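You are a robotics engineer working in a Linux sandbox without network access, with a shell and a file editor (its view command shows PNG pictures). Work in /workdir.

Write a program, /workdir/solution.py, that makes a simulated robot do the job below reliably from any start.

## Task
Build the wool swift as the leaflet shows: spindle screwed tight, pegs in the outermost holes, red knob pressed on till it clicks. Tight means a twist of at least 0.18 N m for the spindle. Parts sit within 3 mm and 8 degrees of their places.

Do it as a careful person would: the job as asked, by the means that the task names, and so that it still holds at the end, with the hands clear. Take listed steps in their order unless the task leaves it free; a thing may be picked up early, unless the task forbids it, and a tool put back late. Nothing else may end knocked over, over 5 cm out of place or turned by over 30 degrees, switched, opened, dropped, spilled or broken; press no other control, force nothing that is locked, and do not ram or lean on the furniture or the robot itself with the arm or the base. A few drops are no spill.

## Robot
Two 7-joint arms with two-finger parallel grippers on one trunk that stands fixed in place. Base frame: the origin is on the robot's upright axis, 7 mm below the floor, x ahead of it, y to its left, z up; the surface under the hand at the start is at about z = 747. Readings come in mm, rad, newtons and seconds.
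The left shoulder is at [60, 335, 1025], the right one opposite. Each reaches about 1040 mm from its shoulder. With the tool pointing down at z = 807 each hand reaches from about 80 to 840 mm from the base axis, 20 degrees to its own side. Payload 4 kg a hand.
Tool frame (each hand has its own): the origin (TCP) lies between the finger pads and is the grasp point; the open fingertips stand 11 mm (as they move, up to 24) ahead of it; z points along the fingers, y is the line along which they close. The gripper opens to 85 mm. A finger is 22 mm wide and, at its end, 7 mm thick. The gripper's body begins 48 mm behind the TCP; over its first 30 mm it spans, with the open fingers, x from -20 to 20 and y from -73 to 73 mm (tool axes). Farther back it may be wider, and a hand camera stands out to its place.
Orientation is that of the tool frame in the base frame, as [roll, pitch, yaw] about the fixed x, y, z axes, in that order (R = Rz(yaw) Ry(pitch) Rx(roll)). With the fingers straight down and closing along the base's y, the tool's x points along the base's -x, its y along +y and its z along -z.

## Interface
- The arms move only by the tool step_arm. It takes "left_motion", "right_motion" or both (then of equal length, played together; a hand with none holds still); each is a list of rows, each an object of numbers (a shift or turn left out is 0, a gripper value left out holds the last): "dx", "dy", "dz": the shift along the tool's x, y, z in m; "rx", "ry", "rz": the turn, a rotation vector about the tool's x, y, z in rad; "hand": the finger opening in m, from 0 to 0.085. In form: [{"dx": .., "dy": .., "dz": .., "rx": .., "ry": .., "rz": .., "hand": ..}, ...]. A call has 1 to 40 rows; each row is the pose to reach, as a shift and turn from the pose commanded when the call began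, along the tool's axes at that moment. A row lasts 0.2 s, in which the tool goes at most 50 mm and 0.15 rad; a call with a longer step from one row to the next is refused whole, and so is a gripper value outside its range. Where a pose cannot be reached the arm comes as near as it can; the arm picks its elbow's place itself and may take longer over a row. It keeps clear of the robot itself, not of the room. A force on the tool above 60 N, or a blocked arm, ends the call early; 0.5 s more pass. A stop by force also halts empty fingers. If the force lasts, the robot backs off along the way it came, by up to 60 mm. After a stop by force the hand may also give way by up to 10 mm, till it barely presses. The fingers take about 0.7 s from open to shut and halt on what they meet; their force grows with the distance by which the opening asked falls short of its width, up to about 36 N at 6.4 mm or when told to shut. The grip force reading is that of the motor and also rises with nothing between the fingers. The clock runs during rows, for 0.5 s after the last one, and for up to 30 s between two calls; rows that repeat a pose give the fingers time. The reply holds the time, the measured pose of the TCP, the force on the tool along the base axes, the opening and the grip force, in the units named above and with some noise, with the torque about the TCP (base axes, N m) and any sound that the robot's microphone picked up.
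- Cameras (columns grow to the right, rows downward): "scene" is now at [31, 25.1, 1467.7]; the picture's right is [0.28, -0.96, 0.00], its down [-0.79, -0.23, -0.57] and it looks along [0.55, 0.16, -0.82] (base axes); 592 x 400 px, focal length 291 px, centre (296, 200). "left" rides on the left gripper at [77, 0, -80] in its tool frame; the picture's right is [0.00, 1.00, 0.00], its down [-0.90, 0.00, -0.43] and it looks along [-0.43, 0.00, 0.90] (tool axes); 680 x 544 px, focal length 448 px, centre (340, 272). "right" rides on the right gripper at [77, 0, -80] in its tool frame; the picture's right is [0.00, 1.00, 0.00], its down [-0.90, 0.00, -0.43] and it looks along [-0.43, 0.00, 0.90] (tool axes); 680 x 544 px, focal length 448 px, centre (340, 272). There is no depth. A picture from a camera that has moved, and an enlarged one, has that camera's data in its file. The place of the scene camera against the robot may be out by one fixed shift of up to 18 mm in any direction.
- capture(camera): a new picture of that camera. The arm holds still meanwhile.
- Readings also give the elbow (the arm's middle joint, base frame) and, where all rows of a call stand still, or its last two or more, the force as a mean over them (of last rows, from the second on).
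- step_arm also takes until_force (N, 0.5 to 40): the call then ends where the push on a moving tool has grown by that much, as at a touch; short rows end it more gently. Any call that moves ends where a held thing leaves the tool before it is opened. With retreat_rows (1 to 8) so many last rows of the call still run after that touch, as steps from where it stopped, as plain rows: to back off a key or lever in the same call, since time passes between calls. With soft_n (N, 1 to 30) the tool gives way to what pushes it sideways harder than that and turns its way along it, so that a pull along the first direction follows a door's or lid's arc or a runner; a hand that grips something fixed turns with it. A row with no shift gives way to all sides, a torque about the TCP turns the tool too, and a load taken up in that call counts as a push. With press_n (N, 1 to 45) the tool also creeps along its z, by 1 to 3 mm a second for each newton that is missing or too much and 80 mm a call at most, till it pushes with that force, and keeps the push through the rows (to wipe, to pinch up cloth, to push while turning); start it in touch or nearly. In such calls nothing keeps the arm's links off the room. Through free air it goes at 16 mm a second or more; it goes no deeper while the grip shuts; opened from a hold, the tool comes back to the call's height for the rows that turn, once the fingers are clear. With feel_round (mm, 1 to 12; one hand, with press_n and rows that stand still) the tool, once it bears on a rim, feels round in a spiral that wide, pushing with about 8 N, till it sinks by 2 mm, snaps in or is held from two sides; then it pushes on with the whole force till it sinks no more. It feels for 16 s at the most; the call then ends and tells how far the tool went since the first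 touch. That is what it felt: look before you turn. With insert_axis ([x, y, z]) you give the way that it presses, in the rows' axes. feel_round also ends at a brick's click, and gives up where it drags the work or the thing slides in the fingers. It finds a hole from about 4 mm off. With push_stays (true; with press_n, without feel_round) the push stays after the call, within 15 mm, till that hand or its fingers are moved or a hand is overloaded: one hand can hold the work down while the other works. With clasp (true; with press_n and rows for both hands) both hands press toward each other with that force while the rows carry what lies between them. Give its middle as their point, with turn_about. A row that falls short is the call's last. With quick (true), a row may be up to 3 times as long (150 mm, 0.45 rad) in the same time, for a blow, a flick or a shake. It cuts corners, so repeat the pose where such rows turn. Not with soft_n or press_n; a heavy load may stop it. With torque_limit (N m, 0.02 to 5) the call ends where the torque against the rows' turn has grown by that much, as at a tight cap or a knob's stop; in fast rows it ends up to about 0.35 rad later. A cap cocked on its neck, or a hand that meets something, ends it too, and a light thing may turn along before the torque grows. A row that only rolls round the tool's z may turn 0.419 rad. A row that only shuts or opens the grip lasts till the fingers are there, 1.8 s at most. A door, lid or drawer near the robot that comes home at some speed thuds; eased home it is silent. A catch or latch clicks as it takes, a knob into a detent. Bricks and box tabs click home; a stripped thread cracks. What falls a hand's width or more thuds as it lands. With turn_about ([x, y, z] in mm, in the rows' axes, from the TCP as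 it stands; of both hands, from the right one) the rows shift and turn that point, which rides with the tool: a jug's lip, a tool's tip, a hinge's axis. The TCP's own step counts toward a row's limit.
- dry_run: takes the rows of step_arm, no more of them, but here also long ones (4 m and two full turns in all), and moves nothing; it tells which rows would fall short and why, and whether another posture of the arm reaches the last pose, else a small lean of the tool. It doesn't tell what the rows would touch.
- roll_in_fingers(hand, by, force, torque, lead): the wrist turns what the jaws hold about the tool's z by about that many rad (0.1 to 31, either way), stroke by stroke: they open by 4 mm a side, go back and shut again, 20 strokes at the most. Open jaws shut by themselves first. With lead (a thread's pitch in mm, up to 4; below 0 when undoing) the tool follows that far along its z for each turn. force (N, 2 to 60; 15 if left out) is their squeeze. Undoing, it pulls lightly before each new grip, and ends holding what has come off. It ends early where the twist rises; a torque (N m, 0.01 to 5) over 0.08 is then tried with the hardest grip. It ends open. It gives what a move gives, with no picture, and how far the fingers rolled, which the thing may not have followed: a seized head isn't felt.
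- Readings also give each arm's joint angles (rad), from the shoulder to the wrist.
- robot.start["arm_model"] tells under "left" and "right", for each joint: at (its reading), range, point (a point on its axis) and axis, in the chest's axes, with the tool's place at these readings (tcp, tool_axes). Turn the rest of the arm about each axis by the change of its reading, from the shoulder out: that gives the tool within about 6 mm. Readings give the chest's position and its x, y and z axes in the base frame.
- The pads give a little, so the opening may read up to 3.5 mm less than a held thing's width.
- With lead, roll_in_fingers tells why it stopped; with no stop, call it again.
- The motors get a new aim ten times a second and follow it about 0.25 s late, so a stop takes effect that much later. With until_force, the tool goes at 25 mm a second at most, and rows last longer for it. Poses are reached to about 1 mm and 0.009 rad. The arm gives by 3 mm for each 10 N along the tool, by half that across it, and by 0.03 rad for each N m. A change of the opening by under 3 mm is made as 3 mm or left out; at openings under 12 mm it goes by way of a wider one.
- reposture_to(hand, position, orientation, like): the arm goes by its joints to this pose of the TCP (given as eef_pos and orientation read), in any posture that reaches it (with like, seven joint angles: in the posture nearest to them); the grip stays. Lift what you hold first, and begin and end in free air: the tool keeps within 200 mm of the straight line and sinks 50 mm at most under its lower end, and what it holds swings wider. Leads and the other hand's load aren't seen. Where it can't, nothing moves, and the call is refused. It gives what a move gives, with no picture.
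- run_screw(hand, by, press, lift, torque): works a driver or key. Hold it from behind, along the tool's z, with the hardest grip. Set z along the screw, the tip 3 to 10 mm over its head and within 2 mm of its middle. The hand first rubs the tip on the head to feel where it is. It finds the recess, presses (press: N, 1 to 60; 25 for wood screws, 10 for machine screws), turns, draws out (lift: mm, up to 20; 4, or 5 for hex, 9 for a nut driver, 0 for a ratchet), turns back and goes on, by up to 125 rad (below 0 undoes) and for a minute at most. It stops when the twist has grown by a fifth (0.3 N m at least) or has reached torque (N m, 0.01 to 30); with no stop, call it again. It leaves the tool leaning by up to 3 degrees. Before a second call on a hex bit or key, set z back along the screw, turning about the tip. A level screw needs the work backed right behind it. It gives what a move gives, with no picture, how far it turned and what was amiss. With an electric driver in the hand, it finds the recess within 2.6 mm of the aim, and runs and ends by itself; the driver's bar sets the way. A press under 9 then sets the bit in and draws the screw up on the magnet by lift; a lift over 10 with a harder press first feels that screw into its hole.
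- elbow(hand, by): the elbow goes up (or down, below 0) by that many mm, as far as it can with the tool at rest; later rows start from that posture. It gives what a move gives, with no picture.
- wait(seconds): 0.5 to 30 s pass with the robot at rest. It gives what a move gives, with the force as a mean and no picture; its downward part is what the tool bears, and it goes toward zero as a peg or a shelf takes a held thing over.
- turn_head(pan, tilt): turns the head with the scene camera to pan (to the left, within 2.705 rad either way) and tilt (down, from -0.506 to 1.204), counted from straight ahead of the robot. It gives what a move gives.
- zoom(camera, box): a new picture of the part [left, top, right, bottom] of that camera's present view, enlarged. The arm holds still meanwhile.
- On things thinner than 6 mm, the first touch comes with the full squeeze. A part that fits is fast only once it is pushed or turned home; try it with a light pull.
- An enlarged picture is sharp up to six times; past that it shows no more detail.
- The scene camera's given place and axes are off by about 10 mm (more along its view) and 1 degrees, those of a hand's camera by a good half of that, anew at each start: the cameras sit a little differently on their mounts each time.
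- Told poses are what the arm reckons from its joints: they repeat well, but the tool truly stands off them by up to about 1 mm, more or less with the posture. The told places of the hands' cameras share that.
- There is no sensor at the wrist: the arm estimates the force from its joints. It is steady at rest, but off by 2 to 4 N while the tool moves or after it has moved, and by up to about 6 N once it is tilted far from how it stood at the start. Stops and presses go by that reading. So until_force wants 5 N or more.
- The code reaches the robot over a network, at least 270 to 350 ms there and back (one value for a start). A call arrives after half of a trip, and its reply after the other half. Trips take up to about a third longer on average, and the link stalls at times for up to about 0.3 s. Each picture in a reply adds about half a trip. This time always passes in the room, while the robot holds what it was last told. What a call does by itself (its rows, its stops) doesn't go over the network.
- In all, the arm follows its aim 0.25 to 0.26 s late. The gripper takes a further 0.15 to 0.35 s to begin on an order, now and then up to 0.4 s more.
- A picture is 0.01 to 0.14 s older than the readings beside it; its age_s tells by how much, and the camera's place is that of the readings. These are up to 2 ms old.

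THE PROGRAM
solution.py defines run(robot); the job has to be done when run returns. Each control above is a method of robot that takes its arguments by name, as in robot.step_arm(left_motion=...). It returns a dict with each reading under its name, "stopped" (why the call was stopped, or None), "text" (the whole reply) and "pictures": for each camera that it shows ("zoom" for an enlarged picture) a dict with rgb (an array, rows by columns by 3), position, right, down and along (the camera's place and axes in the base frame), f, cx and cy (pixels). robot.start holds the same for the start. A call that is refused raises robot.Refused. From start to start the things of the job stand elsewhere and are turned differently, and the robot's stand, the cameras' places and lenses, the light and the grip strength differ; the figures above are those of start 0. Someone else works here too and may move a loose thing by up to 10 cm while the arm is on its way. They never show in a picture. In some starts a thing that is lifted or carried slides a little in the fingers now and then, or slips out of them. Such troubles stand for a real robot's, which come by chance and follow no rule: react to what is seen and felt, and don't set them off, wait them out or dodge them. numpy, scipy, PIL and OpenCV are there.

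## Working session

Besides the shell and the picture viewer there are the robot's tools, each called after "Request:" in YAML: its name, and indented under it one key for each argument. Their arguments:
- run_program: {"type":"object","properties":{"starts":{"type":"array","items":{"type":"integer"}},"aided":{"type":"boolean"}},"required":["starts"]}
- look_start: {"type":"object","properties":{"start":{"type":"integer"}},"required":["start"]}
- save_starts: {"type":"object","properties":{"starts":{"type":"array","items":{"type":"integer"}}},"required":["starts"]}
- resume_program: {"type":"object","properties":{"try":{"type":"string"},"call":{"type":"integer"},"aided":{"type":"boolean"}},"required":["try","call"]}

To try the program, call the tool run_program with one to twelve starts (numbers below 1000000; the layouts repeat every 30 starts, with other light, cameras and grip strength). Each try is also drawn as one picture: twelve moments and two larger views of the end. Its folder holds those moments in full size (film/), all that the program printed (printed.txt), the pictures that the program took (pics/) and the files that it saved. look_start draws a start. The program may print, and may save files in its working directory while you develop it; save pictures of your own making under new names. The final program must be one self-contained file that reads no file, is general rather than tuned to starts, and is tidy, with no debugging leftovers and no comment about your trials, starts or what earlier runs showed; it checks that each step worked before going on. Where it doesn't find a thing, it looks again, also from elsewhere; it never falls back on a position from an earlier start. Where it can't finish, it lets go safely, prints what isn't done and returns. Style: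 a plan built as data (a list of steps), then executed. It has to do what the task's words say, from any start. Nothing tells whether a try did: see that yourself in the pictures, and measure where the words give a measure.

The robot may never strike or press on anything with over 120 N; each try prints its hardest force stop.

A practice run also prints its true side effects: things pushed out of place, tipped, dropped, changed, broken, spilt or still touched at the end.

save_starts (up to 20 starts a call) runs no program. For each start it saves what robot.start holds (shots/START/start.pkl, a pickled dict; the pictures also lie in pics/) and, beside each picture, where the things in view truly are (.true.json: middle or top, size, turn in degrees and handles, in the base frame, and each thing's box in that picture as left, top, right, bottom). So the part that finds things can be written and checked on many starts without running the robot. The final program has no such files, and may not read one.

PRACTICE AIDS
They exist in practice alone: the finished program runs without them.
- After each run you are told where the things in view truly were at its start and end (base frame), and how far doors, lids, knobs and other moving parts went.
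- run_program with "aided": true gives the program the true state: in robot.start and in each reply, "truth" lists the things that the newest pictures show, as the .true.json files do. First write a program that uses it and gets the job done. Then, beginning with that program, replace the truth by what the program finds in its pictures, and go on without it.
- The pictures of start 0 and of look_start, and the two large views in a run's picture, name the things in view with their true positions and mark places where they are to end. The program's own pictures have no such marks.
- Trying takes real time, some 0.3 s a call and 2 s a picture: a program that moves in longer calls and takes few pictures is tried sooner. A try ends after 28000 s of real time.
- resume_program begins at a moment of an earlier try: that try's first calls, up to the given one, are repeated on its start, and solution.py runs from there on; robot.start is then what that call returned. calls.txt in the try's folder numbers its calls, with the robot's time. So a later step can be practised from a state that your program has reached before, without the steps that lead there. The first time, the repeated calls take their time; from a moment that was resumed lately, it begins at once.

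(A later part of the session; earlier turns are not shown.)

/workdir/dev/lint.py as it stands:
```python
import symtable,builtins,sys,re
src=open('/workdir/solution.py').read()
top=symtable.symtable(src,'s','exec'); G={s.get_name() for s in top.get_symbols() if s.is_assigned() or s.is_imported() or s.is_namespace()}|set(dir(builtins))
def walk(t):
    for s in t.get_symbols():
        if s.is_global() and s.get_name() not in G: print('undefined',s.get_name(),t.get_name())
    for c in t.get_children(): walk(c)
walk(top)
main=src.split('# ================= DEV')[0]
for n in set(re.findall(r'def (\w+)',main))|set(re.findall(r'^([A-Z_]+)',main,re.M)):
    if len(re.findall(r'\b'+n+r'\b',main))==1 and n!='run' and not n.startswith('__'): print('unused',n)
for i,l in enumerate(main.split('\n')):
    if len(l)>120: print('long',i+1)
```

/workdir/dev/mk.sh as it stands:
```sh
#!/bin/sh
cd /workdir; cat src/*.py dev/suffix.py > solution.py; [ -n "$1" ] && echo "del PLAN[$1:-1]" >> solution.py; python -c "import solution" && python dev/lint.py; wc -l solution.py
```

```bash
cd /workdir && cat src/e_bench.py src/f_handling.py
```

```text
# ---------------------------------------------------------------- looking and moving among the parts

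USUAL_POSTURE = [-0.4, 0.35, 0.0, 1.55, 0.0, 1.25, 2.0]


def first(option):
    return option[0]


def cheapest(options, what):
    """The option of least cost among (cost, ...) tuples, without the cost."""
    cost, *option = min(options, key=first, default=(np.inf,))
    if cost == np.inf:
        raise NoWay(f"there is no way to {what}")
    return option


class Bench:
    """What is known of the table and the parts, and how the hands get about without touching them."""

    def __init__(self, robot):
        self.sounds = []
        self.hands = self.left, self.right = [Hand(robot, side, self.sounds) for side in ("left", "right")]
        self.left.partner, self.right.partner = self.right, self.left
        self.parts = {name: Part(name, shape) for name, shape in KIT.items()}
        self.table = None
        self.head_error = Pose()

    def idle_hands(self, *parts):
        """The hands that hold nothing, or only one of these parts."""
        return [hand for hand in self.hands if not hand.is_shut or hand.load in parts]

    def others(self, *parts):
        return [other for other in self.parts.values() if other.place and other not in parts]

    def obstacles(self, *parts, above=-np.inf):
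        """Points on everything that stands on the table, but for these parts."""
        points = np.vstack([self.table.clutter, *(other.skin for other in self.others(*parts))])
        return points[points[:, 2] > above]

    def covers(self, part=None, margin=1.0):
        """What may hide the part's outline: things before it, and things of much the same colour behind it."""
        def depth(other):
            return np.inf if part and unlikeness(other.shape.tint[0], part.shape.tint) < 1.5 else 1

        return [*(Cover(other.pose, grown(other.shape.boxes, margin), depth(other)) for other in self.others(part)),
                *(Cover(hand.pose, grown(hand_boxes(hand.gap), 2)) for hand in self.hands if hand.holds_work)]

    def is_aloft(self, pose, gap):
        """Whether a hand keeps off the table at this pose, but for its fingertips."""
        corners = box_corners(hand_boxes(gap))
        return (pose @ corners[corners[:, 2] < 0])[:, 2].min() > self.table.height + 5

    def is_free(self, hand, pose, points):
        """Whether the hand and its load can be at this pose with room to spare."""
        room = hand.clearance(pose, hand.gap, points)
        if hand.load:
            corners = hand.load.shape.corners
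            box = np.array([(corners.min(0), corners.max(0))])
            room = box_distance((pose @ hand.load.place).inv @ points, box).min(initial=room)
        return room > 12 and hand.reaches(pose) and self.is_aloft(pose, hand.gap)

    def travel(self, hand, goal):
        """Goes to the goal, if need be by way of rest; the other hand makes room first, unless it holds the work."""
        if not hand.partner.holds_work:
            self.park(hand.partner)
        if not hand.is_wound_up:
            with suppress(Stuck):
                return self.fly(hand, goal)
        self.park(hand)
        self.fly(hand, goal)

    def routes(self, hand, goal):
        """Lists of poses to pass between going up and coming down: the lowest first, then those by a detour."""
        start = hand.pose
        for height in np.arange(min(start.p[2], goal.p[2]), self.table.height + 420, 20):
            yield [pose.raised(max(0, height - pose.p[2])) for pose in (start, goal)]
        stops = [pointing_down((x, y * hand.sign, self.table.height + up), heading)
                 for up in (200, 280) for x, y in ((480, 250), (420, 60), (480, 450)) for heading in range(0, 360, 45)]
        for stop, (first_lift, last_lift) in itertools.product(stops, itertools.product((0, 60, 130), repeat=2)):
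            if hand.strain(stop) < 1.5:
                yield [start.raised(first_lift), stop, goal.raised(last_lift)]

    def fly(self, hand, goal):
        """Goes up no farther than needed, across, and down to the goal; with a load it goes gently."""
        points, step = self.obstacles(hand.load), 15 if hand.load else 40
        for route in self.routes(hand, goal):
            legs = list(itertools.pairwise(route))
            poses = itertools.chain(route, (pose for leg in legs for pose in hand.way(*leg, 15)))
            if all(self.is_free(hand, pose, points) for pose in poses):
                path = [pose for leg in [(hand.pose, route[0]), *legs] for pose in hand.way(*leg, step)]
                hand.follow(path + blend(route[-1], goal, min(step, 30)) + [goal])
                hand.raise_elbow()
                return hand.settle(goal, 2)
        raise NoWay(f"there is no free way for the {hand.side} hand")

    def park(self, hand):
        """Goes aside, out of the head's view, and there takes up the arm's usual posture."""
        if norm(hand.pose.p - hand.rest.p) > 20:
            self.fly(hand, hand.rest) if self.table else hand.move(hand.rest)
        if hand.is_wound_up:
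            hand.call("reposture_to", hand=hand.side, position=hand.rest.p.tolist(), like=USUAL_POSTURE,
                      orientation=Rotation.from_matrix(hand.rest.R).as_euler("xyz").tolist())

    def view_of(self, point, distance, leans=(15, 30, 45), hands=None, dislike=lambda eye: 0):
        """A picture of the point from a hand's camera."""
        points, hands = self.obstacles(), hands or [hand for hand in self.hands if not hand.holds_work]

        def options():
            for hand, heading, lean in itertools.product(hands, ANY_HEADING, leans):
                pose = pointing_down((0, 0, 0), heading, lean)
                pose = pose.shifted(point - pose @ hand.mount @ (0, -0.17 * distance, distance))
                cost = (hand.strain(pose) + abs(lean - leans[0]) / 30 + dislike(pose @ hand.mount) + 5 * bool(hand.load)
                        + (norm(pose.p - hand.pose.p) + abs(wrap(heading - hand.pose.heading))) / 400)
                if cost < np.inf and self.is_free(hand, pose, points):
                    yield cost, hand, pose

        hand, pose = cheapest(options(), "look there")
        self.travel(hand, pose)
        if not hand.load:
            hand.grip(85)
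        return hand.look()

    def overviews(self):
        """Enlarged pictures of the whole table from the head."""
        for hand in self.hands:
            self.park(hand)
        self.left.call("turn_head", pan=0.05, tilt=0.9)
        whole = View(self.left.ask("capture", camera="scene")["pictures"]["scene"])
        size = np.round(whole.size / 2)
        views = []
        for x, y in ((590, 0), (590, 380), (590, -380), (370, 270), (370, -270)):
            corner = np.clip(np.round(whole.project((x, y, ROUGH_TABLE_HEIGHT)) - size / 2), 0, whole.size - size)
            box = [int(k) for k in (*corner, *(corner + size))]
            views.append(View(self.left.ask("zoom", camera="scene", box=box)["pictures"]["zoom"]))
        for view in views:
            view.eye, view.table_tint = self.head_error @ view.eye, views[0].greenest_tint()
        return views

    def sightings(self, part, views):
        """Spots where the head's pictures seem to show a loose part, the likeliest first."""
        matches = [match for view in views
                   for match in search(part, view, self.table, self.table.bounds, self.covers(part, 4))]
        spots = []
        for match in sorted(matches, key=lambda match: -match.support):
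            spot = match.pose @ part.shape.middle
            if match.support > 0.4 and all(norm(spot - other) > 40 for other in spots):
                spots.append(spot)
        return spots[:4]

    def check(self, part, view, slack=None, frame=None, needed=STILL_THERE, moves=None, margin=0.15):
        """Whether the view shows the part where it should be, or better by the margin after one of the moves;
        if so, its place is brought up to date."""
        shape, covers = part.shape, self.covers(part)
        guess = part.pose if part.carrier else self.table.settled(shape, part.pose)
        if slack is None and not shape.is_round:
            slack = (4, 4, 0.5, 0, 0, 4)
        elif slack is None and guess.tilt > 30:
            slack = (3, 3, 0.5, 4, 0, 8)
        elif slack is None and shape is PEG:
            # It may lean in its hole, and its lower half mirrors the block too well to be seen.
            slack, frame = (1, 1, 0.5, 5, 5, 0), Pose(p=(0, 0, 8))
            covers.append(Cover(guess, np.array([[(-60, -60, 49), (60, 60, 50)]])))
        slack = np.array(slack or (3, 3, 0.5, 0, 0, 0))
        match = fit(shape, guess, [view], 0.4 * slack, covers, frame)
        if match.support + margin < 1:
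            moves = moves or [Pose(p=shift) for shift in nearby(slack)]
            moved = best_match(fit(shape, guess @ move, [view], slack, covers, frame) for move in moves)
            if moved.support > max(0.65, match.support + margin):
                match = moved
        if match.support >= needed:
            part.put(match.pose, part.carrier)
        return match.support >= needed

    def examine(self, part, point):
        """Whether close looks from two sides find the part at or near the point."""
        shape, covers = part.shape, self.covers(part, 2.5)
        distance = 280 if shape.is_round else 350
        view = self.view_of(point, distance)
        if part.place and part.skin[:, 2].min() < self.table.height + 4 and self.check(part, view, needed=0.85):
            return True
        sightings = [m.pose for m in search(part, view, self.table, (point - 320, point + 320), covers)[:6]]
        if sightings and norm((sightings[0] @ shape.middle - point)[:2]) > 60:
            point = sightings[0] @ shape.middle
        elif not (sightings or part.place):
            return False
        views = [view, self.view_of(point, distance, dislike=lambda eye: abs(norm(eye.p - view.eye.p) - 150) / 30)]
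        match = triangulate(shape, sightings, views, covers)
        if part.place:
            # It may have dropped straight down, into a hole or onto a pin.
            fallen = [part.pose.raised(-drop) for drop in np.arange(0, part.pose.p[2] - self.table.height, 10)]
            match = best_match([match, *(fit(shape, p, views[1:], (1.5, 1.5, 5, 3, 3, 3), covers) for p in fallen)])
        if match.support >= FOUND:
            part.put(match.pose)
        return match.support >= FOUND

    def find(self, part, views=None):
        """Looks for a part where it was, then from the head, then all over the table from close by."""
        def spots():
            if part.place:
                yield np.r_[part.middle[:2], self.table.height + 20]
            yield from self.sightings(part, views or self.overviews())
            grid = np.array([(x, y, self.table.height) for y in range(-500, 700, 220) for x in (350, 550, 750)])
            yield from grid[self.table.bears(grid)]

        for spot in spots():
            with suppress(NoWay):
                if self.examine(part, spot):
                    return spot
        raise Trouble(f"the {part.name} is nowhere to be seen")

    def survey(self):
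        """Finds the table and the parts, and puts the head's camera right by what the hands see."""
        views = self.overviews()
        self.table = Table(views, ROUGH_TABLE_HEIGHT)
        for hand in self.hands:
            for x in (480, 540):
                self.view_of(np.array([x, 100 * hand.sign, self.table.height]), 350, (30, 15), [hand])
        large = [part for part in self.parts.values() if not part.shape.is_round]
        spots = np.array([self.find(part, views) for part in large])
        shift = np.median([part.middle for part in large] - spots, 0)
        self.head_error = camera_error(views, large[:4], shift) @ self.head_error
        self.table.height = np.median([part.pose.p[2] for part in large])
        for name, place in PLACES_ON_BLOCK.items():
            self.parts[name].place, self.parts[name].carrier = Pose(p=place), self.parts["block"]
        self.check_block(either_way=True)
        views = self.overviews()
        self.find(self.parts["spindle"], views)
        self.table = Table(views, self.table.height, self.covers(margin=22))

    def check_block(self, either_way=False):
        """Looks at what stands on the block, which also tells which way round that lies."""
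        block = self.parts["block"]
        riders = [part for part in self.parts.values() if part.carrier is block]
        view = self.view_of(block.middle, 330)
        self.check(block, view)
        if either_way:
            ways = block.pose, block.pose.spun(180)
            block.put(max(ways, key=lambda pose: sum(
                fit(part.shape, pose @ part.place, [view], (3, 3, 1, 1, 1, 0)).support for part in riders)))
        for part in [part for part in riders if not self.check(part, view)]:
            if not self.check(part, self.view_of(part.middle, 280, dislike=lambda eye: eye.z @ view.eye.z * 5)):
                part.put(part.pose)
                self.find(part)


# ---------------------------------------------------------------- picking and placing

def grips(shape, pose):
    """The ways to take hold of a part that lies so: (cost, the tool's pose in the part's frame)."""
    if shape.is_round:
        rest, (height, width, bite) = Pose(), shape.pinch
    else:
        rest = max(map(shape.resting, QUARTERS), key=lambda rest: (pose @ rest.inv).z[2])
        _, width, height = np.ptp(rest @ shape.corners, axis=0) / (1, 1, 2)
        bite = min(height - 2, 7)
    floor, tip = (pose @ shape.corners)[:, 2].min(), fingertip(width)
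    if not shape.is_round:
        ways = [((back - 35) / 40 + lean / 30, back, heading, lean)
                for back in (35, 55, 75) for heading in (0, 180) for lean in (0, 20, 35)]
    elif pose.tilt < 30:
        ways = [(abs(lean) / 10, 0, heading, lean) for heading in ANY_HEADING for lean in (0, 25, -20)]
    else:
        ways = [(abs(lean - 45) / 30, 0, bearing(pose.R[2]) + heading, side * lean) for heading in (0, 180)
                for side in (1, -1) for lean in (36, 45, 54, 70, 90, 110, 135)]
        ways += [(3, 0, heading, side * 135) for heading in ANY_HEADING for side in (1, -1) if pose.tilt > 150]
    for cost, back, heading, lean in ways:
        grip = rest.inv @ pointing_down(height * UP - back * towards(heading), heading, lean).advanced(bite - tip)
        tool = pose @ grip
        if tool.z[2] < -0.55 and (abs(tool.y[2]) < 0.2 or lean == 0):
            sunk = floor + 1.5 + 4.3 - (tool @ [(6.7, 0, tip - 4.3), (-6.7, 0, tip - 4.3)])[:, 2].min()
            yield cost + 2 * max(0, -tool.x[2] - 0.3), grip.advanced(max(0, sunk) / tool.z[2])


class Handler(Bench):
    """Takes parts up and puts them down."""

    def access(self, hand, tool, width, points):
        """What it costs to come straight down to this pose round something so wide, and the opening to use."""
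        strain = hand.strain(tool, tool.raised(60))
        if strain == np.inf or not self.is_aloft(tool, width):
            return np.inf, None
        options = []
        for play in (22, 14, 8):
            room = min(hand.clearance(tool.raised(lift), width + play, points) for lift in (0, 25, 60))
            options.append((strain + 8 / play + (12 / room if room > 2.5 else np.inf), width + play))
        return min(options)

    def points_about(self, part, pose):
        """The obstacles that stand higher than the part's underside at this pose."""
        return self.obstacles(part, above=(pose @ part.shape.corners)[:, 2].min() + 4)

    def best_goal(self, hand, part, grip, goals):
        """The cost and the number of the goal that suits this grip best."""
        strains = [hand.strain(goal @ grip) for goal in goals]
        best = np.inf, 0
        for k in np.argsort(strains):
            if strains[k] + 0.8 >= best[0]:
                break
            points = self.points_about(part, goals[k])
            best = min(best, (self.access(hand, goals[k] @ grip, part.shape.width(grip), points)[0], k))
        return best

    def transfers(self, part, pose, goals):
        """The ways to take a part from this pose to one of the goals: (cost, hand, grip, opening)."""
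        points = self.points_about(part, pose)
        picks = []
        for (cost, grip), hand in itertools.product(grips(part.shape, pose), self.idle_hands(part)):
            effort, gap = self.access(hand, pose @ grip, part.shape.width(grip), points)
            picks.append((cost + effort, hand, grip, gap))
        best = np.inf
        for cost, hand, grip, gap in sorted(picks, key=first):
            if cost + 1 >= best:
                break
            cost += self.best_goal(hand, part, grip, goals)[0]
            best = min(best, cost)
            yield cost, hand, grip, gap

    def close_on(self, hand, tool, width):
        """Comes straight down to the pose and shuts the fingers on something so wide."""
        hand.settle(tool.raised(hand.pose.p[2] - tool.p[2]), 0.6)
        if hand.lower(tool.p[2], 8, 4) > 3:
            raise Trouble(f"the {hand.side} fingers met something on their way down")
        hand.settle(tool, 0.5)
        hand.grasp(width)

    def pick(self, part, goals):
        """Takes a part up so that it can be put at one of the goals; gives the hand."""
        hand, grip, gap = cheapest(self.transfers(part, part.pose, goals), f"take the {part.name}")
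        self.travel(hand, (part.pose @ grip).raised(70))
        hand.grip(85 if part.shape is not PEG else gap)
        if not self.check(part, hand.look()):
            raise Trouble(f"the {part.name} is not where it was")
        tool = part.pose @ grip
        effort, gap = self.access(hand, tool, part.shape.width(grip), self.points_about(part, part.pose))
        if effort == np.inf:
            raise Trouble(f"the {part.name} cannot be taken as planned")
        hand.grip(gap)
        self.close_on(hand, tool, part.shape.width(grip))
        hand.load, part.place, part.carrier = part, grip.inv, hand
        hand.move(hand.pose.shifted(30 * (part.pose.z if part.pose.tilt < 30 else UP)), 8)
        return hand

    def check_load(self, hand, view):
        """Whether it is seen how the load sits in the fingers, in which it may have slid or swung."""
        part = hand.load
        if hand.gap < part.held_width - 8:
            raise Trouble(f"the {part.name} has left the fingers")
        grip, along = part.place.inv, UP if part.shape.is_round else towards(0)
        across, length = unit(np.cross(along, grip.y)), part.shape.size @ along
        pinch = Pose(np.column_stack([along, np.cross(across, along), across]), grip @ (0, 0, 12))
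        slides = sorted(np.arange(-(length // 21) - 1, length // 21 + 2) * 6, key=abs)
        moves = [Pose(p=side * across) @ pinch.nudged((0, 0, 0, 0, swung, 0)) @ pinch.inv @ Pose(p=slide * along)
                 for side, swung in ((0, 0), (5, 0), (-5, 0), (0, 0.15), (0, -0.15)) for slide in slides]
        return self.check(part, view, (3, 0.9, 2.4, 1, 3, 0.5), pinch, moves=moves, margin=0.3)

    def let_go(self, hand, play=14):
        """Opens the fingers a little and lifts them off."""
        if hand.load:
            hand.load.put(hand.load.pose)
            hand.load = None
        hand.grip(min(85, hand.gap + play))
        hand.move(hand.pose.raised(75), 15)

    def lay_down(self, hand, goals):
        """Puts the load on the table at the handiest of the goals."""
        part = hand.load
        goal = goals[cheapest([self.best_goal(hand, part, part.place.inv, goals)], f"put the {part.name} down")[0]]
        self.travel(hand, (goal @ part.place.inv).raised(35))
        self.check_load(hand, hand.look())
        tool = goal @ part.place.inv
        hand.settle(tool.raised(25), 1)
        if hand.lower(tool.p[2] - 0.5, 8, 2) > 10:
            raise Trouble(f"something lies under the {part.name}")
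        self.let_go(hand)
        part.put(goal)
        if not self.check(part, hand.look(), needed=0.8):
            self.find(part)

    def resting_places(self, part, *keep_off):
        """Poses on the table, in easy reach, with the most room about them: a few for each heading."""
        lies = 90 * (90 in part.shape.rests) if part.shape.is_round else 90 * round(bearing(part.pose.R[2, :0:-1]) / 90)
        rest = part.shape.resting(lies)
        anything, places = KDTree(np.vstack([self.obstacles(part), *keep_off])[:, :2]), []
        grid = np.array([(x, y, self.table.height) for x in range(400, 700, 30) for y in range(-360, 481, 30)])
        grid = grid[self.table.bears(grid, 90)]
        for heading in range(0, 360, 45):
            points = grid[:, None] + level((0, 0, 0), heading) @ rest @ part.shape.skin[::5]
            room = anything.query(points[..., :2])[0].min(1) * self.table.bears(points).all(1)
            for _ in range(4):
                spot = grid[np.argmax(room)]
                places += [level(spot, heading) @ rest] * int(room.max() > 20)
                room[norm(grid - spot) < 100] = 0
        return places

    def lay_ready(self, part, goals, *keep_off):
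        """Lays a part down in a free place, turned so that it is easily taken to one of the goals."""
        stops = self.resting_places(part, *keep_off)
        costs = [min((way[0] for way in self.transfers(part, stop, goals)), default=np.inf) for stop in stops]
        for extra in (1, 3, np.inf):
            handy = [stop for stop, cost in zip(stops, costs) if cost < min(costs) + extra]
            with suppress(NoWay):
                hand = part.carrier if part.carrier in self.hands else self.pick(part, handy)
                return self.lay_down(hand, handy)
        raise NoWay(f"there is no way to lay the {part.name} ready")

    def hand_over(self, bar):
        """Rights a bar that has fallen over, by passing it from one hand to the other."""
        roll = 45 * round(bar.pose.tilt / 90)
        offers = [level((470, y, self.table.height + up), heading) @ bar.shape.resting(side * roll) for side in (1, -1)
                  for y in (-40, 80) for up in (90, 140, 200) for heading in (0, 30, 150, 180, 210, 330)]
        giver = bar.carrier if bar.carrier in self.hands else self.pick(bar, offers)
        taker, points, held = giver.partner, self.obstacles(bar), bar.place.inv

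        def options():
            for offer, (cost, grip) in itertools.product(offers, grips(bar.shape, Pose())):
                given, taken = offer @ held, offer @ grip
                if abs(grip.p[0] - held.p[0]) > 85 and taker.crowding(taken, given) < 0.92:
                    cost += giver.strain(given) + taker.strain(taken, taken.advanced(-70)) + offer.p[2] / 100
                    if cost < np.inf and self.is_free(giver, given, points) and self.is_free(taker, taken, points):
                        yield cost, given, grip

        given, grip = cheapest(options(), f"turn the {bar.name} over")
        self.travel(giver, given)
        self.check_load(giver, giver.look())
        taker.grip(60)
        self.fly(taker, (bar.pose @ grip).advanced(-70))
        taker.move(bar.pose @ grip, 6)
        taker.grasp(bar.shape.width(grip))
        giver.load, taker.load, bar.place, bar.carrier = None, bar, grip.inv, taker
        giver.grip(60)
        giver.move(giver.pose.advanced(-80), 15)

    def take(self, part, goals):
        """Gets a part into a hand, ready for one of the goals; one that lies awkwardly is first laid down anew."""
        if not part.shape.is_round and part.pose.tilt > 40:
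            self.hand_over(part)
        if part.carrier not in self.hands:
            with suppress(NoWay):
                return self.pick(part, goals)
        elif self.best_goal(part.carrier, part, part.place.inv, goals)[0] < np.inf:
            return part.carrier
        self.lay_ready(part, goals)
        return self.pick(part, goals)

    def push_down(self, point, force):
        """Presses on a point with the shut fingertips."""
        points = self.obstacles(above=point[2] + 4)
        tools = [pointing_down(point + fingertip(0) * UP, heading) for heading in ANY_HEADING]
        hand, tool = cheapest([(hand.strain(tool.raised(40)) + 12 / max(hand.clearance(tool, 0, points), 0.1),
                                hand, tool) for hand in self.idle_hands() for tool in tools], "press there")
        self.travel(hand, tool.raised(25))
        hand.grip(0)
        hand.settle(tool.raised(10), 0.6)
        with hand.partner.standing_firm():
            hand.lower(tool.p[2] - 1, 6, 1.5, tries=1)
        hand.press(force, 3)
        hand.move(tool.raised(40), 8)
        hand.grip(85)
```

```bash
cd /workdir && cat src/g_build.py; cat dev/tr.sh dev/tb.sh dev/ed.py
```

```text
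# ---------------------------------------------------------------- building

CROSS = np.array([r * towards(heading) for heading in (0, 180, 90, 270) for r in (0, 35, 70, 100, 130)])
SWEEP = 280.0           # the radius kept free for the turning arms
THREAD = 4.5            # how far the spindle screws down
PITCH = 1.0
TIGHT = 0.3             # N m


@dataclass
class Joint:
    """How a part sits on its carrier: how high, at which headings, and how far it goes down from the first touch."""
    carriers: list
    height: float
    headings: tuple
    depth: float
    force: float = 7.0
    offsets: tuple = (0.0,)


JOINTS = {
    "foot": Joint(["base"], 0, (90, 270), 18),
    "spindle": Joint(["base"], 9.5, ANY_HEADING, 8.5, force=6),
    "washer": Joint(["base"], 58, ANY_HEADING, 36),
    "lower arm": Joint(["base"], 67, ANY_HEADING, 27),
    "upper arm": Joint(["lower arm"], 0, (90, 270), 19),
    "knob": Joint(["lower arm"], 18.5, ANY_HEADING, 8.5),
    **dict.fromkeys(PEGS, Joint(["lower arm", "upper arm"], 2, ANY_HEADING, 14, 9, (OUTER_HOLE, -OUTER_HOLE))),
}
MATES = {"base": "foot", "lower arm": "upper arm"}


class Builder(Handler):
    """The steps of the leaflet."""

    def __init__(self, robot):
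        super().__init__(robot)
        self.base, self.lower_arm = self.parts["base"], self.parts["lower arm"]
        self.fitted_pegs = []

    def foot_holds(self, foot, points):
        """The ways to hold the end of a foot, leaning away from the other hand: (cost, hand, grip, opening)."""
        for hand, outward, lean in itertools.product(self.hands, (0, 180), (-30, -40, -50, 52)):
            grip = pointing_down(112 * towards(outward) + 13 * UP, outward + 180 * (lean > 0), lean)
            grip = grip.advanced(5 - fingertip(30))
            crowding = hand.crowding(foot @ grip, pointing_down(foot.p + 100 * UP, foot.heading + outward + 180))
            if hand.sign * towards(foot.heading + outward)[1] > 0.2 and crowding < 0.95:
                effort, gap = self.access(hand, foot @ grip, 30, points)
                yield effort + 2 * crowding ** 4, hand, grip, gap

    def arm_ends(self, stand):
        """Headings between two feet where the left hand may hold an arm, with the right one's strain at its far end."""
        for end in stand.heading + 45 + QUARTERS:
            hole = stand.p - OUTER_HOLE * towards(end)
            if abs(wrap(end - 90)) < 62:
                yield min(self.right.strain(*(pointing_down(hole + up * UP, 0) for up in (130, 240))), 5), end

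    def choose_site(self):
        """Where the base is to lie, so that the swift turns freely in easy reach, and what lies in the way."""
        loose = [self.parts[name] for name in ("foot", "lower arm", "upper arm", "spindle")]
        fixed, points = self.obstacles(self.base, *loose), self.obstacles(self.base, loose[0], loose[-1])
        sites = [level((x, y, self.table.height), heading)
                 for x in range(380, 700, 15) for y in range(-150, 300, 15) for heading in range(0, 180, 15)]
        feet = np.array([site @ CROSS for site in sites])

        def nearness(these, those, wanted=75):
            return (np.maximum(0, wanted - KDTree(those[:, :2]).query(these[..., :2])[0].min(1)) / 25) ** 3

        hindrance = np.array([nearness(feet[:, :10] if part.shape is FOOT else feet, part.skin) for part in loose])
        costs = (norm((feet[:, 0, :2] - (490, 50)) / 150) ** 2 + np.minimum(hindrance, 1.5).sum(0)
                 + nearness(feet, fixed) + 4 * nearness(feet[:, :1], fixed[fixed[:, 2] > feet[0, 0, 2] + 55], SWEEP)
                 + ~self.table.bears(feet, 40).all(1) + np.where(self.table.bears(feet, 20).all(1), 0, np.inf))
        best, = cheapest([(costs[k] + hold[0] + min(self.arm_ends(sites[k]))[0]
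                           + self.right.strain(pointing_down(sites[k].p + 170 * UP, 30)), k)
                          for k in np.argsort(costs)[:200] for heading in (0, 90)
                          for hold in self.foot_holds(sites[k].spun(heading), points)], "stand the swift")
        return sites[best], [part for part, cost in zip(loose, hindrance[:, best]) if cost > 1.5]

    def lay_base(self):
        site, in_the_way = self.choose_site()
        for part in in_the_way:
            self.lay_ready(part, [site.raised(40).spun(heading) for heading in ANY_HEADING], site @ CROSS)
        goals = [site, site.spun(180)]
        self.lay_down(self.take(self.base, goals), goals)
        if norm(self.base.pose.p - site.p) > 12:
            raise Trouble("the base did not stay where it was put")

    def check_bars(self, bars, view):
        """Looks for a bar of the swift, or for two crossed ones; each may turn by itself, but all share one hub."""
        for bar in bars:
            hub = bar.pose.p
            if not self.check(bar, view, (4 if len(bars) == 1 else 3, 4, 1, 0, 2 if "arm" in bar.name else 0, 4)):
                return False
            if bar.carrier:
                seen = bar.pose
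                self.base.put(self.base.pose.shifted(seen.p - hub))
                bar.put(seen, bar.carrier)
        return True

    def bars_at(self, seat):
        """The bar that carries a seat, and the one that crosses it there."""
        mate = self.parts.get(MATES.get(seat.carrier.name))
        return [seat.carrier, mate] if seat.shape is not PEG and mate.carrier is seat.carrier else [seat.carrier]

    def seats(self, name):
        """The places where a part belongs, each as a part that sits there."""
        joint = JOINTS[name]
        return [Part(name, KIT[name], level((offset, 0, joint.height), heading), self.parts[carrier])
                for carrier in joint.carriers for offset in joint.offsets for heading in joint.headings]

    def misfit(self, part):
        """How far a part is off the nearest of its seats, sideways and upwards, and that seat."""
        marks = [(0, 0, 0), (0, 0, 25) if part.shape.is_round else (25, 0, 0)]
        return min(((norm(off[:, :2]).mean(), off[0, 2], seat) for seat in self.seats(part.name)
                    for off in [seat.pose.inv @ part.pose @ marks - marks]), key=first)

    def is_on(self, part):
        """Whether a part is on its seat, though perhaps not right down; if so, it moves with its carrier from now."""
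        aside, proud, seat = self.misfit(part)
        if part.carrier in self.hands or aside > 4 or not -8 < proud < JOINTS[part.name].depth - 3:
            return False
        part.put(part.pose, seat.carrier)
        return True

    def mount(self, name, seats=None):
        """Takes a part to the handiest of its seats and leaves it there."""
        part, seats = self.parts[name], seats or self.seats(name)
        if not self.is_on(part):
            goals = [seat.pose for seat in seats]
            hand = self.take(part, goals)
            seat = seats[cheapest([self.best_goal(hand, part, part.place.inv, goals)], f"fit the {name}")[0]]
            self.insert(hand, seat, JOINTS[name])
            self.let_go(hand)
            part.put(seat.pose, seat.carrier)

    def lookout(self, hand, tool, seat):
        """A pose near the tool's from which the camera looks down on the load and its seat, side by side."""
        part, points, covers = hand.load, self.obstacles(hand.load), self.covers(hand.load)
        bars, marks = np.vstack([bar.skin for bar in self.bars_at(seat)]), [part.shape.skin, *part.shape.rims[:1]]

        def cost(pose):
            view, load = hand.view_from(pose), pose @ part.place
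            return (norm((pose.p - tool.p) / (300, 300, 60)) + min(hand.strain(pose), 5) / 10
                    + max(0, angle_between(view.eye.p - seat.pose.p, UP) - 50) / 15
                    - 3 * view.share_shown(bars, seat.pose.p, [Cover(load, grown(part.shape.boxes, 3))])
                    - 2 * sum(view.share_shown(load @ each, load.p, covers) for each in marks))

        lean = np.arctan2(tool.x[2], -tool.z[2])
        steep = tool.nudged((0, 0, 0, 0, np.clip(lean, -0.2, 0.7) - lean, 0))
        poses = [steep.shifted(aside * towards(heading) + up * UP)
                 for aside in (25, 55, 90, 130) for heading in range(0, 360, 30) for up in (0, 30, 80)]
        return cheapest([(cost(pose), pose) for pose in poses if self.is_free(hand, pose, points)], "see the seat")[0]

    def insert(self, hand, seat, joint):
        """Lines the load up over its seat by eye, and lowers it there by feel."""
        part = hand.load

        def tool(lift):
            return (seat.pose @ part.place.inv).raised(lift)

        def goes_down():
            with hand.partner.standing_firm():
                hand.lower(tool(-4.5).p[2], joint.force, 1.5, tries=1 if hand.partner.holds_work else 4)
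            return hand.pose.p[2] < tool(min(joint.depth / 2, 6.5)).p[2]

        self.travel(hand, self.lookout(hand, tool(joint.depth + 20), seat))
        view = hand.look()
        if not (self.check_load(hand, view) or part.shape.is_round):
            raise Trouble(f"it is not clear how the {part.name} sits in the fingers")
        if not self.check_bars(self.bars_at(seat), view):
            raise Trouble(f"the seat of the {part.name} is not where it was")
        self.fly(hand, tool(joint.depth + 16))
        hand.settle(tool(joint.depth + 5))
        if not goes_down():
            hand.move(hand.pose.raised(5), 3)
            with hand.partner.standing_firm():
                hand.press(8, 1, feel_round=5)
            if not goes_down():
                raise Trouble(f"the {part.name} did not go down")

    def measure(self, part):
        """How far a fitted part stands proud of its seat, by a slanting look at it and its carrier."""
        _, proud, seat = self.misfit(part)
        aslant = (seat.carrier if part.shape.is_round else part).pose.heading + 45
        view = self.view_of(part.middle, 240 if part.shape.is_round else 320, (-30, -20, -10, 0),
                            dislike=lambda eye: abs(wrap(eye.heading - aslant, 90)) / 15)
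        part.put(part.pose)
        if self.check_bars(self.bars_at(seat), view):
            part.put(level(seat.pose.p + proud * UP, part.pose.heading), seat.carrier)
            slack = (0.6, 0.6, 5, 3, 3, 0) if part.shape.is_round else (0.6, 0.6, 5, 0.5, 3, 4)
            if self.check(part, view, slack, Pose(), STILL_THERE if part.shape.is_round else 0.7):
                return self.misfit(part)[1]
        part.put(part.pose)
        raise Trouble(f"the {part.name} is not seen in its place")

    def fit_part(self, name, seats=None):
        """Puts a part on, looks whether it is right down, and presses on it till it is."""
        self.mount(name, seats)
        part = self.parts[name]
        for allowed, force in ((1.5, 10), (1.8, 16), (2.2, 28), (3, None)):
            if self.measure(part) < allowed:
                part.place = level(self.misfit(part)[2].place.p, part.place.heading)
                return
            if force:
                spot = 0 if part.shape in (PEG, FOOT) else 19
                self.push_down(part.pose @ (spot, 0, part.shape.size[2]), force)
        part.put(part.pose)
        raise Trouble(f"the {name} stands proud")

    def hold(self, hand, bar, grip, gap):
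        """Takes hold of a bar that is to stay on the swift."""
        self.travel(hand, (bar.pose @ grip).raised(90))
        hand.grip(85)
        if not self.check_bars([bar], hand.look()):
            raise Trouble(f"the {bar.name} is not where it was")
        hand.grip(gap)
        self.close_on(hand, bar.pose @ grip, bar.shape.width(grip))

    def screw_in_spindle(self):
        """One hand holds a foot while the other turns the spindle till it is tight."""
        spindle = self.parts["spindle"]
        self.mount("spindle")
        points = self.obstacles()
        holder, grip, gap, foot = cheapest([(*hold, foot) for foot in (self.base, self.parts["foot"])
                                            for hold in self.foot_holds(foot.pose, points)], "hold the base")
        self.hold(holder, foot, grip, gap)
        driver, seat = holder.partner, self.seats("spindle")[0]
        grip, = cheapest([(driver.strain(seat.pose @ grip) + cost, grip) for cost, grip in grips(SPINDLE, seat.pose)],
                         "turn the spindle")
        self.travel(driver, (seat.pose @ grip).raised(90))
        driver.grip(85)
        if not self.check_bars(self.bars_at(seat), driver.look()):
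            raise Trouble("the base is not where it was")
        driver.grip(60)
        self.close_on(driver, (seat.pose @ grip).raised(-1), SPINDLE.pinch[1])
        rolled = 0
        for _ in range(4):
            reply = driver.call("roll_in_fingers", hand=driver.side, by=18, force=15, torque=TIGHT, lead=PITCH)
            rolled += abs(reply["fingers rolled"])
            if reply["stopped"]:
                break
        for hand in (driver, holder):
            self.let_go(hand)
        spindle.put(seat.pose.raised(-THREAD), self.base)
        is_down = rolled / (2 * np.pi) * PITCH > THREAD - 1.5 or self.measure(spindle) < 2 - THREAD
        if not (is_down and "rose to the torque" in reply["text"]):
            raise Trouble("the spindle is not tight")
        spindle.put(seat.pose.raised(-THREAD), self.base)

    def fit_lower_arm(self):
        """It goes on pointing so that the upper arm can still be lifted off the table."""
        seats = self.seats("lower arm")
        waiting = KDTree(self.parts["upper arm"].skin[:, :2])
        room = [min(120, waiting.query(seat.skin[:, :2])[0].min()) for seat in seats]
        self.fit_part("lower arm", [seat for seat, gap in zip(seats, room) if gap > max(room) - 10])

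    def knob_is_fast(self):
        """Whether it has been heard to click, and not to pop off again since."""
        return ["pop", *(sound for sound in self.sounds if sound in ("click", "snap", "pop"))][-1] != "pop"

    def click_on_knob(self):
        knob = self.parts["knob"]
        if not self.is_on(knob):
            self.sounds.clear()
            self.mount("knob")
        for force in (35, 45):
            if not self.knob_is_fast():
                self.measure(knob)
                self.push_down(knob.pose @ (0, 0, 22), force)
        if not self.knob_is_fast():
            raise Trouble("the knob did not click")

    def turn_arms(self, holes, empty):
        """The left hand takes the arm opposite an empty hole, brings it to its own side, midway between two feet,
        and keeps hold of it. Gives that hole."""
        hand, arms = self.left, self.lower_arm

        def options():
            points = self.obstacles(above=arms.pose.p[2])
            ends = self.arm_ends(self.base.pose)
            for hole, (strain, end), radius, flip in itertools.product(holes, ends, (135, 85), (0, 180)):
                grip = pointing_down((-radius * np.sign(hole.place.p[0]), 0, fingertip(30) - 2), flip)
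                angle, arm = wrap(end - bearing(arms.pose.p - hole.pose.p)), hole.carrier.pose
                if hole in empty or abs(angle) > 45:
                    effort, gap = self.access(hand, arm @ grip, 30, points)
                    effort += hand.strain(*(arm.spun(a) @ grip for a in spaced(0, angle))) + 3 * strain + 200 / radius
                    yield effort + abs(angle) / 60 + 100 * (hole not in empty), hole, grip, gap, end

        for _ in range(3):
            hole, grip, gap, end = cheapest(options(), "hold an arm")
            self.hold(hand, hole.carrier, grip, gap)
            hub, angle = level(arms.pose.p), wrap(end - bearing(arms.pose.p - hole.pose.p))
            turns = [hub.spun(a) @ hub.inv for a in np.linspace(0, angle, int(abs(angle) / 4) + 2)]
            hand.follow([each @ hand.pose for each in turns + turns[-1:]])
            arms.put(turns[-1] @ arms.pose, self.base)
            if hole in empty:
                return hole
            self.let_go(hand)
        raise Trouble("no empty hole could be brought round")

    def fit_peg(self):
        """The right hand pushes the handiest peg in while the left holds the other end of that arm."""
        waiting = [self.parts[name] for name in PEGS if name not in self.fitted_pegs]
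        peg = min(waiting, key=lambda peg: (peg.carrier in (None, self.parts["block"]), peg.pose.tilt > 30))
        seats = self.seats(peg.name)
        holes = seats[::len(ANY_HEADING)]
        if not self.is_on(peg):
            taken = np.array([self.parts[name].pose.p for name in PEGS if name != peg.name])
            empty = [hole for hole in holes if norm(taken - hole.pose.p).min() > 20]
        else:
            empty = [hole for hole in holes if norm(peg.pose.p - hole.pose.p) < 20]
        hole = self.turn_arms(holes, empty)
        seats = [seat for seat in seats if norm(seat.pose.p - hole.pose.p) < 1]
        try:
            self.fit_part(peg.name, seats)
        except NoWay:
            self.let_go(self.left)
            self.lay_ready(peg, [seat.pose for seat in seats])
            raise
        self.let_go(self.left)
        self.fitted_pegs.append(peg.name)

    def free_hands(self, keep_load=False):
        """Lets go of what is only held or has slipped away, and lays down what is carried unless it is to be kept."""
        for hand in self.hands:
            hand.call("wait", seconds=0.5)
            if hand.load and hand.gap > 3 and hand.pose.p[2] < self.table.height + 200:
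                with suppress(Stuck):
                    hand.move(hand.pose.raised(45), 10)
        for hand in self.hands:
            if hand.is_shut and not (hand.load and hand.gap > 3):
                self.let_go(hand)
        for hand in self.hands:
            if hand.load and not keep_load:
                self.lay_down(hand, self.resting_places(hand.load))

    def stand_clear(self):
        self.free_hands()
        for hand in self.hands:
            self.park(hand)

    def take_stock(self, keep_load):
        """After trouble: frees the hands and finds everything anew, first what was lost in mid-air."""
        self.free_hands(keep_load)
        loose = [part for part in self.others() if not part.carrier]
        for part in sorted(loose, key=lambda part: -part.skin[:, 2].min()):
            self.find(part)
        for part in loose:
            if part.name in JOINTS:
                self.is_on(part)
        self.check_block()


PLAN = [
    ("find the parts", Builder.survey),
    ("lay the base where there is room", Builder.lay_base),
    ("cross the foot over the base", Builder.fit_part, "foot"),
    ("screw the spindle in tight", Builder.screw_in_spindle),
    ("put the washer on", Builder.fit_part, "washer"),
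    ("put the lower arm on", Builder.fit_lower_arm),
    ("cross the upper arm over it", Builder.fit_part, "upper arm"),
    ("press the knob on till it clicks", Builder.click_on_knob),
    *[(f"push {name} into an outermost hole", Builder.fit_peg) for name in PEGS],
    ("press the knob on again if it has popped off", Builder.click_on_knob),
    ("stand clear", Builder.stand_clear),
]
ATTEMPTS = 8


def carry_out(builder, title, step, *arguments):
    for attempt in range(ATTEMPTS):
        try:
            if attempt and step is not Builder.survey:
                builder.take_stock(keep_load=attempt % 2)
            step(builder, *arguments)
            return True
        except Trouble as trouble:
            print(f"{title}: {trouble}")
    return False


def run(robot):
    builder = Builder(robot)
    for number, entry in enumerate(PLAN):
        if not carry_out(builder, *entry):
            print("Not done:", "; ".join(title for title, *_ in PLAN[number:]))
            with suppress(Trouble):
                builder.stand_clear()
            return
    print("The swift is built.")
#!/bin/sh
# tr.sh RUNDIR FROMPATTERN [extra exclude]
awk "/$2/{f=1} f" /workdir/runs/$1/trace.txt | grep -v -E "elbo|wait|short${3:+|$3}" | sed -e 's/  */ /g' -e 's/\[ /[/g' -e 's/; the commanded pose now.*got//' -e "s/{'until_force': \([0-9.]*\)}/u\1/" | cut -c1-${W:-200}
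#!/bin/sh
# tb.sh RUNDIR BEFORE AFTER : the lines round each trouble
grep -v -E "elbo|wait| short [-0-9]" /workdir/runs/$1/trace.txt | grep -B${2:-3} -A${3:-3} -E "TROUBLE|Traceback" | sed -e 's/  */ /g' -e 's/\[ /[/g' -e 's/; the commanded pose.*//' -e "s/{'until_force': \([0-9.]*\)}/u\1/" -e 's/hand out of reach, approached as far as the arm can//' | cut -c1-${W:-190}
import glob
def sub(old, new, files=None):
    hits = [f for f in (files or sorted(glob.glob('/workdir/src/*.py'))) if old in open(f).read()]
    assert len(hits) == 1 and open(hits[0]).read().count(old) == 1, (hits, old[:80])
    t = open(hits[0]).read().replace(old, new); open(hits[0], 'w').write(t)
def redef(name, new, files=None):
    """replace a whole def (function or method) by name; Class.name to tell apart"""
    import ast
    hits = []
    for f in files or sorted(glob.glob('/workdir/src/*.py')):
        tree = ast.parse(open(f).read())
        for top in tree.body:
            for n in [top] + (top.body if isinstance(top, ast.ClassDef) else []):
                if isinstance(n, (ast.FunctionDef, ast.ClassDef)) and name in (n.name, getattr(top, 'name', '') + '.' + n.name):
                    hits.append((f, min([n.lineno] + [d.lineno for d in n.decorator_list]), n.end_lineno))
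    assert len(hits) == 1, (name, hits)
    f, a, b = hits[0]; L = open(f).read().split('\n')
    if new: L[a - 1:b] = new.strip('\n').split('\n')
    else:
        del L[a - 1:b]
        while a >= 2 and L[a - 2] == '': del L[a - 2]; a -= 1
    open(f, 'w').write('\n'.join(L))
```

```bash
cd /workdir && sh dev/mk.sh && tail -3 solution.py
```

```text
1760 solution.py
    try: _run0(_Robot(robot))
    except Exception: _log(_tb.format_exc()); print('CRASH', _tb.format_exc()[-100:])
    _log('END cpu %.0f' % _tm.process_time())
```

Request:
run_program:
  starts: [52,54,55,57,58]
  aided: false

```text
start 52: the program ran to its end; ended at 1335 s after 508 calls; force stops 0; side effects: none; picture: runs/036_start52/film.png
truly, at the start (base frame, mm): swift base middle [548.0, 17.0, 748.0], turned -67.0 degrees; cross foot middle [498.0, 250.0, 748.0], turned 10.0 degrees; thick washer middle [472.0, -306.0, 763.0], turned 156.0 degrees; swift arm middle [571.0, 340.0, 747.0], turned 2.0 degrees; swift arm middle [556.0, 448.0, 747.0], turned 4.0 degrees; skein peg middle [425.0, -214.0, 801.0], turned 156.0 degrees; skein peg middle [471.0, -234.0, 801.0], turned 156.0 degrees; skein peg middle [517.0, -255.0, 801.0], turned 156.0 degrees; skein peg middle [562.0, -275.0, 801.0], turned 156.0 degrees; spindle middle [701.0, -109.0, 757.0], turned -156.0 degrees; red knob middle [533.0, -333.0, 770.0], turned -114.0 degrees; drilled block middle [479.0, -276.0, 752.0], turned -114.0 degrees; leaflet middle [869.0, 34.0, 871.0], turned -88.0 degrees
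truly, at the end (base frame, mm): swift base middle [485.0, 75.0, 748.0], turned 14.0 degrees; cross foot middle [485.0, 75.0, 748.0], turned -75.0 degrees; thick washer middle [485.0, 75.0, 801.0], turned -62.0 degrees; swift arm middle [485.0, 75.0, 814.0], turned 58.0 degrees; swift arm middle [485.0, 75.0, 814.0], turned -31.0 degrees; skein peg middle [665.0, -33.0, 864.0], turned -61.0 degrees; skein peg middle [595.0, 254.0, 864.0], turned -1.0 degrees; skein peg middle [305.0, 184.0, 864.0], turned 89.0 degrees; skein peg middle [374.0, -103.0, 864.0], turned 164.0 degrees; spindle middle [485.0, 75.0, 788.0], turned 178.0 degrees; red knob middle [485.0, 75.0, 834.0], turned 15.0 degrees; drilled block middle [479.0, -278.0, 752.0], turned -114.0 degrees
lay the base where there is room: the left fingers met something on their way down
The swift is built.

start 54: the program ran to its end; ended at 1291 s after 510 calls; force stops 0; side effects: none; picture: runs/036_start54/film.png
truly, at the start (base frame, mm): swift base middle [562.0, 56.0, 755.0], turned 80.0 degrees; cross foot middle [574.0, 259.0, 755.0], turned -15.0 degrees; thick washer middle [592.0, -269.0, 770.0], turned 169.0 degrees; swift arm middle [574.0, 350.0, 754.0], turned -6.0 degrees; swift arm middle [645.0, 454.0, 754.0], turned 1.0 degrees; skein peg middle [526.0, -189.0, 808.0], turned 169.0 degrees; skein peg middle [575.0, -199.0, 808.0], turned 169.0 degrees; skein peg middle [624.0, -209.0, 808.0], turned 169.0 degrees; skein peg middle [673.0, -219.0, 808.0], turned 169.0 degrees; spindle middle [372.0, -139.0, 764.0], turned 160.0 degrees; red knob middle [658.0, -282.0, 777.0], turned -101.0 degrees; drilled block middle [593.0, -238.0, 759.0], turned -101.0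 degrees
truly, at the end (base frame, mm): swift base middle [455.0, 91.0, 755.0], turned -165.0 degrees; cross foot middle [455.0, 91.0, 755.0], turned -74.0 degrees; thick washer middle [455.0, 91.0, 808.0], turned -58.0 degrees; swift arm middle [455.0, 90.0, 821.0], turned -120.0 degrees; swift arm middle [455.0, 91.0, 821.0], turned 149.0 degrees; skein peg middle [275.0, 198.0, 871.0], turned 119.0 degrees; skein peg middle [560.0, 273.0, 871.0], turned 30.0 degrees; skein peg middle [636.0, -18.0, 871.0], turned -76.0 degrees; skein peg middle [350.0, -92.0, 871.0], turned 180.0 degrees; spindle middle [455.0, 91.0, 795.0], turned 169.0 degrees; red knob middle [455.0, 91.0, 841.0], turned 15.0 degrees; drilled block middle [593.0, -238.0, 759.0], turned -101.0 degrees; wool ball middle [806.0, -488.0, 776.0], turned -134.0 degrees
The swift is built.

start 55: the program ran to its end; ended at 1198 s after 466 calls; force stops 0; side effects: none; picture: runs/036_start55/film.png
truly, at the start (base frame, mm): swift base middle [531.0, 4.0, 756.0], turned -22.0 degrees; cross foot middle [533.0, 134.0, 756.0], turned -166.0 degrees; thick washer middle [558.0, -318.0, 772.0], turned -179.0 degrees; swift arm middle [659.0, 265.0, 755.0], turned -1.0 degrees; swift arm middle [685.0, 340.0, 755.0], turned 3.0 degrees; skein peg middle [477.0, -255.0, 809.0], turned -179.0 degrees; skein peg middle [526.0, -254.0, 809.0], turned -179.0 degrees; skein peg middle [576.0, -252.0, 809.0], turned -179.0 degrees; skein peg middle [626.0, -251.0, 809.0], turned -179.0 degrees; spindle middle [506.0, -152.0, 766.0], turned 2.0 degrees; red knob middle [625.0, -316.0, 778.0], turned -89.0 degrees; drilled block middle [552.0, -288.0, 760.0], turned -89.0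 degrees; leaflet middle [827.0, -15.0, 880.0], turned -82.0 degrees
truly, at the end (base frame, mm): swift base middle [440.0, 76.0, 756.0], turned 28.0 degrees; cross foot middle [440.0, 76.0, 756.0], turned 120.0 degrees; thick washer middle [439.0, 76.0, 809.0], turned -49.0 degrees; swift arm middle [440.0, 76.0, 822.0], turned 73.0 degrees; swift arm middle [440.0, 76.0, 822.0], turned 163.0 degrees; skein peg middle [641.0, 16.0, 872.0], turned -77.0 degrees; skein peg middle [501.0, 277.0, 872.0], turned -1.0 degrees; skein peg middle [238.0, 136.0, 872.0], turned 89.0 degrees; skein peg middle [379.0, -126.0, 872.0], turned -166.0 degrees; spindle middle [440.0, 76.0, 797.0], turned 158.0 degrees; red knob middle [440.0, 76.0, 842.0], turned 43.0 degrees; drilled block middle [552.0, -288.0, 760.0], turned -88.0 degrees; wool ball middle [830.0, -561.0, 777.0], turned -132.0 degrees
The swift is built.

start 57: the program ran to its end; ended at 1268 s after 481 calls; force stops 0; side effects: none; picture: runs/036_start57/film.png
truly, at the start (base frame, mm): swift base middle [505.0, 19.0, 753.0], turned 155.0 degrees; cross foot middle [553.0, 161.0, 753.0], turned 1.0 degrees; thick washer middle [536.0, -205.0, 769.0], turned 137.0 degrees; swift arm middle [548.0, 337.0, 752.0], turned -9.0 degrees; swift arm middle [562.0, 453.0, 752.0], turned -12.0 degrees; skein peg middle [522.0, -102.0, 806.0], turned 137.0 degrees; skein peg middle [559.0, -137.0, 806.0], turned 137.0 degrees; skein peg middle [595.0, -171.0, 806.0], turned 137.0 degrees; skein peg middle [632.0, -205.0, 806.0], turned 137.0 degrees; spindle middle [490.0, -356.0, 763.0], turned 24.0 degrees; red knob middle [586.0, -250.0, 775.0], turned -133.0 degrees; drilled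 block middle [553.0, -179.0, 757.0], turned -133.0 degrees; leaflet middle [822.0, 28.0, 877.0], turned -90.0 degrees; wool ball middle [822.0, -406.0, 774.0], turned 176.0 degrees
truly, at the end (base frame, mm): swift base middle [431.0, 170.0, 753.0], turned -150.0 degrees; cross foot middle [431.0, 170.0, 753.0], turned -59.0 degrees; thick washer middle [431.0, 170.0, 807.0], turned -75.0 degrees; swift arm middle [432.0, 169.0, 819.0], turned -105.0 degrees; swift arm middle [431.0, 169.0, 819.0], turned -15.0 degrees; skein peg middle [229.0, 225.0, 869.0], turned 105.0 degrees; skein peg middle [486.0, 373.0, 869.0], turned 30.0 degrees; skein peg middle [633.0, 114.0, 869.0], turned -75.0 degrees; skein peg middle [378.0, -34.0, 869.0], turned 144.0 degrees; spindle middle [431.0, 170.0, 794.0], turned 27.0 degrees; red knob middle [431.0, 170.0, 839.0], turned -2.0 degrees; wool ball middle [775.0, -504.0, 774.0], turned -134.0 degrees; drilled block middle [553.0, -179.0, 757.0], turned -133.0 degrees; wool ball middle [822.0, -406.0, 774.0], turned 176.0 degrees
screw the spindle in tight: the right hand was stopped: stopped in row 2 (right hand): the arm was blocked (arm near the robot's body); the commanded pose is now the measured one
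The swift is built.

start 58: the program ran to its end; ended at 119 s after 49 calls; force stops 0; side effects: none; picture: runs/036_start58/film.png
truly, at the start (base frame, mm): swift base middle [500.0, 30.0, 754.0], turned 116.0 degrees; cross foot middle [322.0, 38.0, 754.0], turned 66.0 degrees; thick washer middle [438.0, -341.0, 769.0], turned 175.0 degrees; swift arm middle [503.0, 253.0, 753.0], turned 180.0 degrees; swift arm middle [455.0, 348.0, 753.0], turned -4.0 degrees; skein peg middle [364.0, -269.0, 807.0], turned 175.0 degrees; skein peg middle [414.0, -274.0, 807.0], turned 175.0 degrees; skein peg middle [463.0, -278.0, 807.0], turned 175.0 degrees; skein peg middle [513.0, -283.0, 807.0], turned 175.0 degrees; spindle middle [420.0, -171.0, 763.0], turned -98.0 degrees; red knob middle [504.0, -347.0, 776.0], turned -95.0 degrees; drilled block middle [435.0, -311.0, 758.0], turned -95.0 degrees; leaflet middle [790.0, -46.0, 877.0], turned -94.0 degrees
truly, at the end (base frame, mm): swift base middle [500.0, 30.0, 754.0], turned 116.0 degrees; cross foot middle [322.0, 38.0, 754.0], turned 66.0 degrees; thick washer middle [438.0, -341.0, 769.0], turned 175.0 degrees; swift arm middle [503.0, 253.0, 753.0], turned 180.0 degrees; swift arm middle [455.0, 348.0, 753.0], turned -4.0 degrees; skein peg middle [364.0, -269.0, 807.0], turned 175.0 degrees; skein peg middle [414.0, -274.0, 807.0], turned 175.0 degrees; skein peg middle [463.0, -278.0, 807.0], turned 175.0 degrees; skein peg middle [513.0, -283.0, 807.0], turned 175.0 degrees; spindle middle [420.0, -171.0, 763.0], turned -98.0 degrees; red knob middle [504.0, -347.0, 776.0], turned -95.0 degrees
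find the parts: the left hand was stopped: stopped in row 8 (left hand): the arm was blocked; the commanded pose is now the measured one
CRASH  ~~~~~~~~~~~~~~~~~~^~~~~~~~~~~~
TypeError: unsupported operand type(s) for @: 'NoneType' and 'Pose'
```

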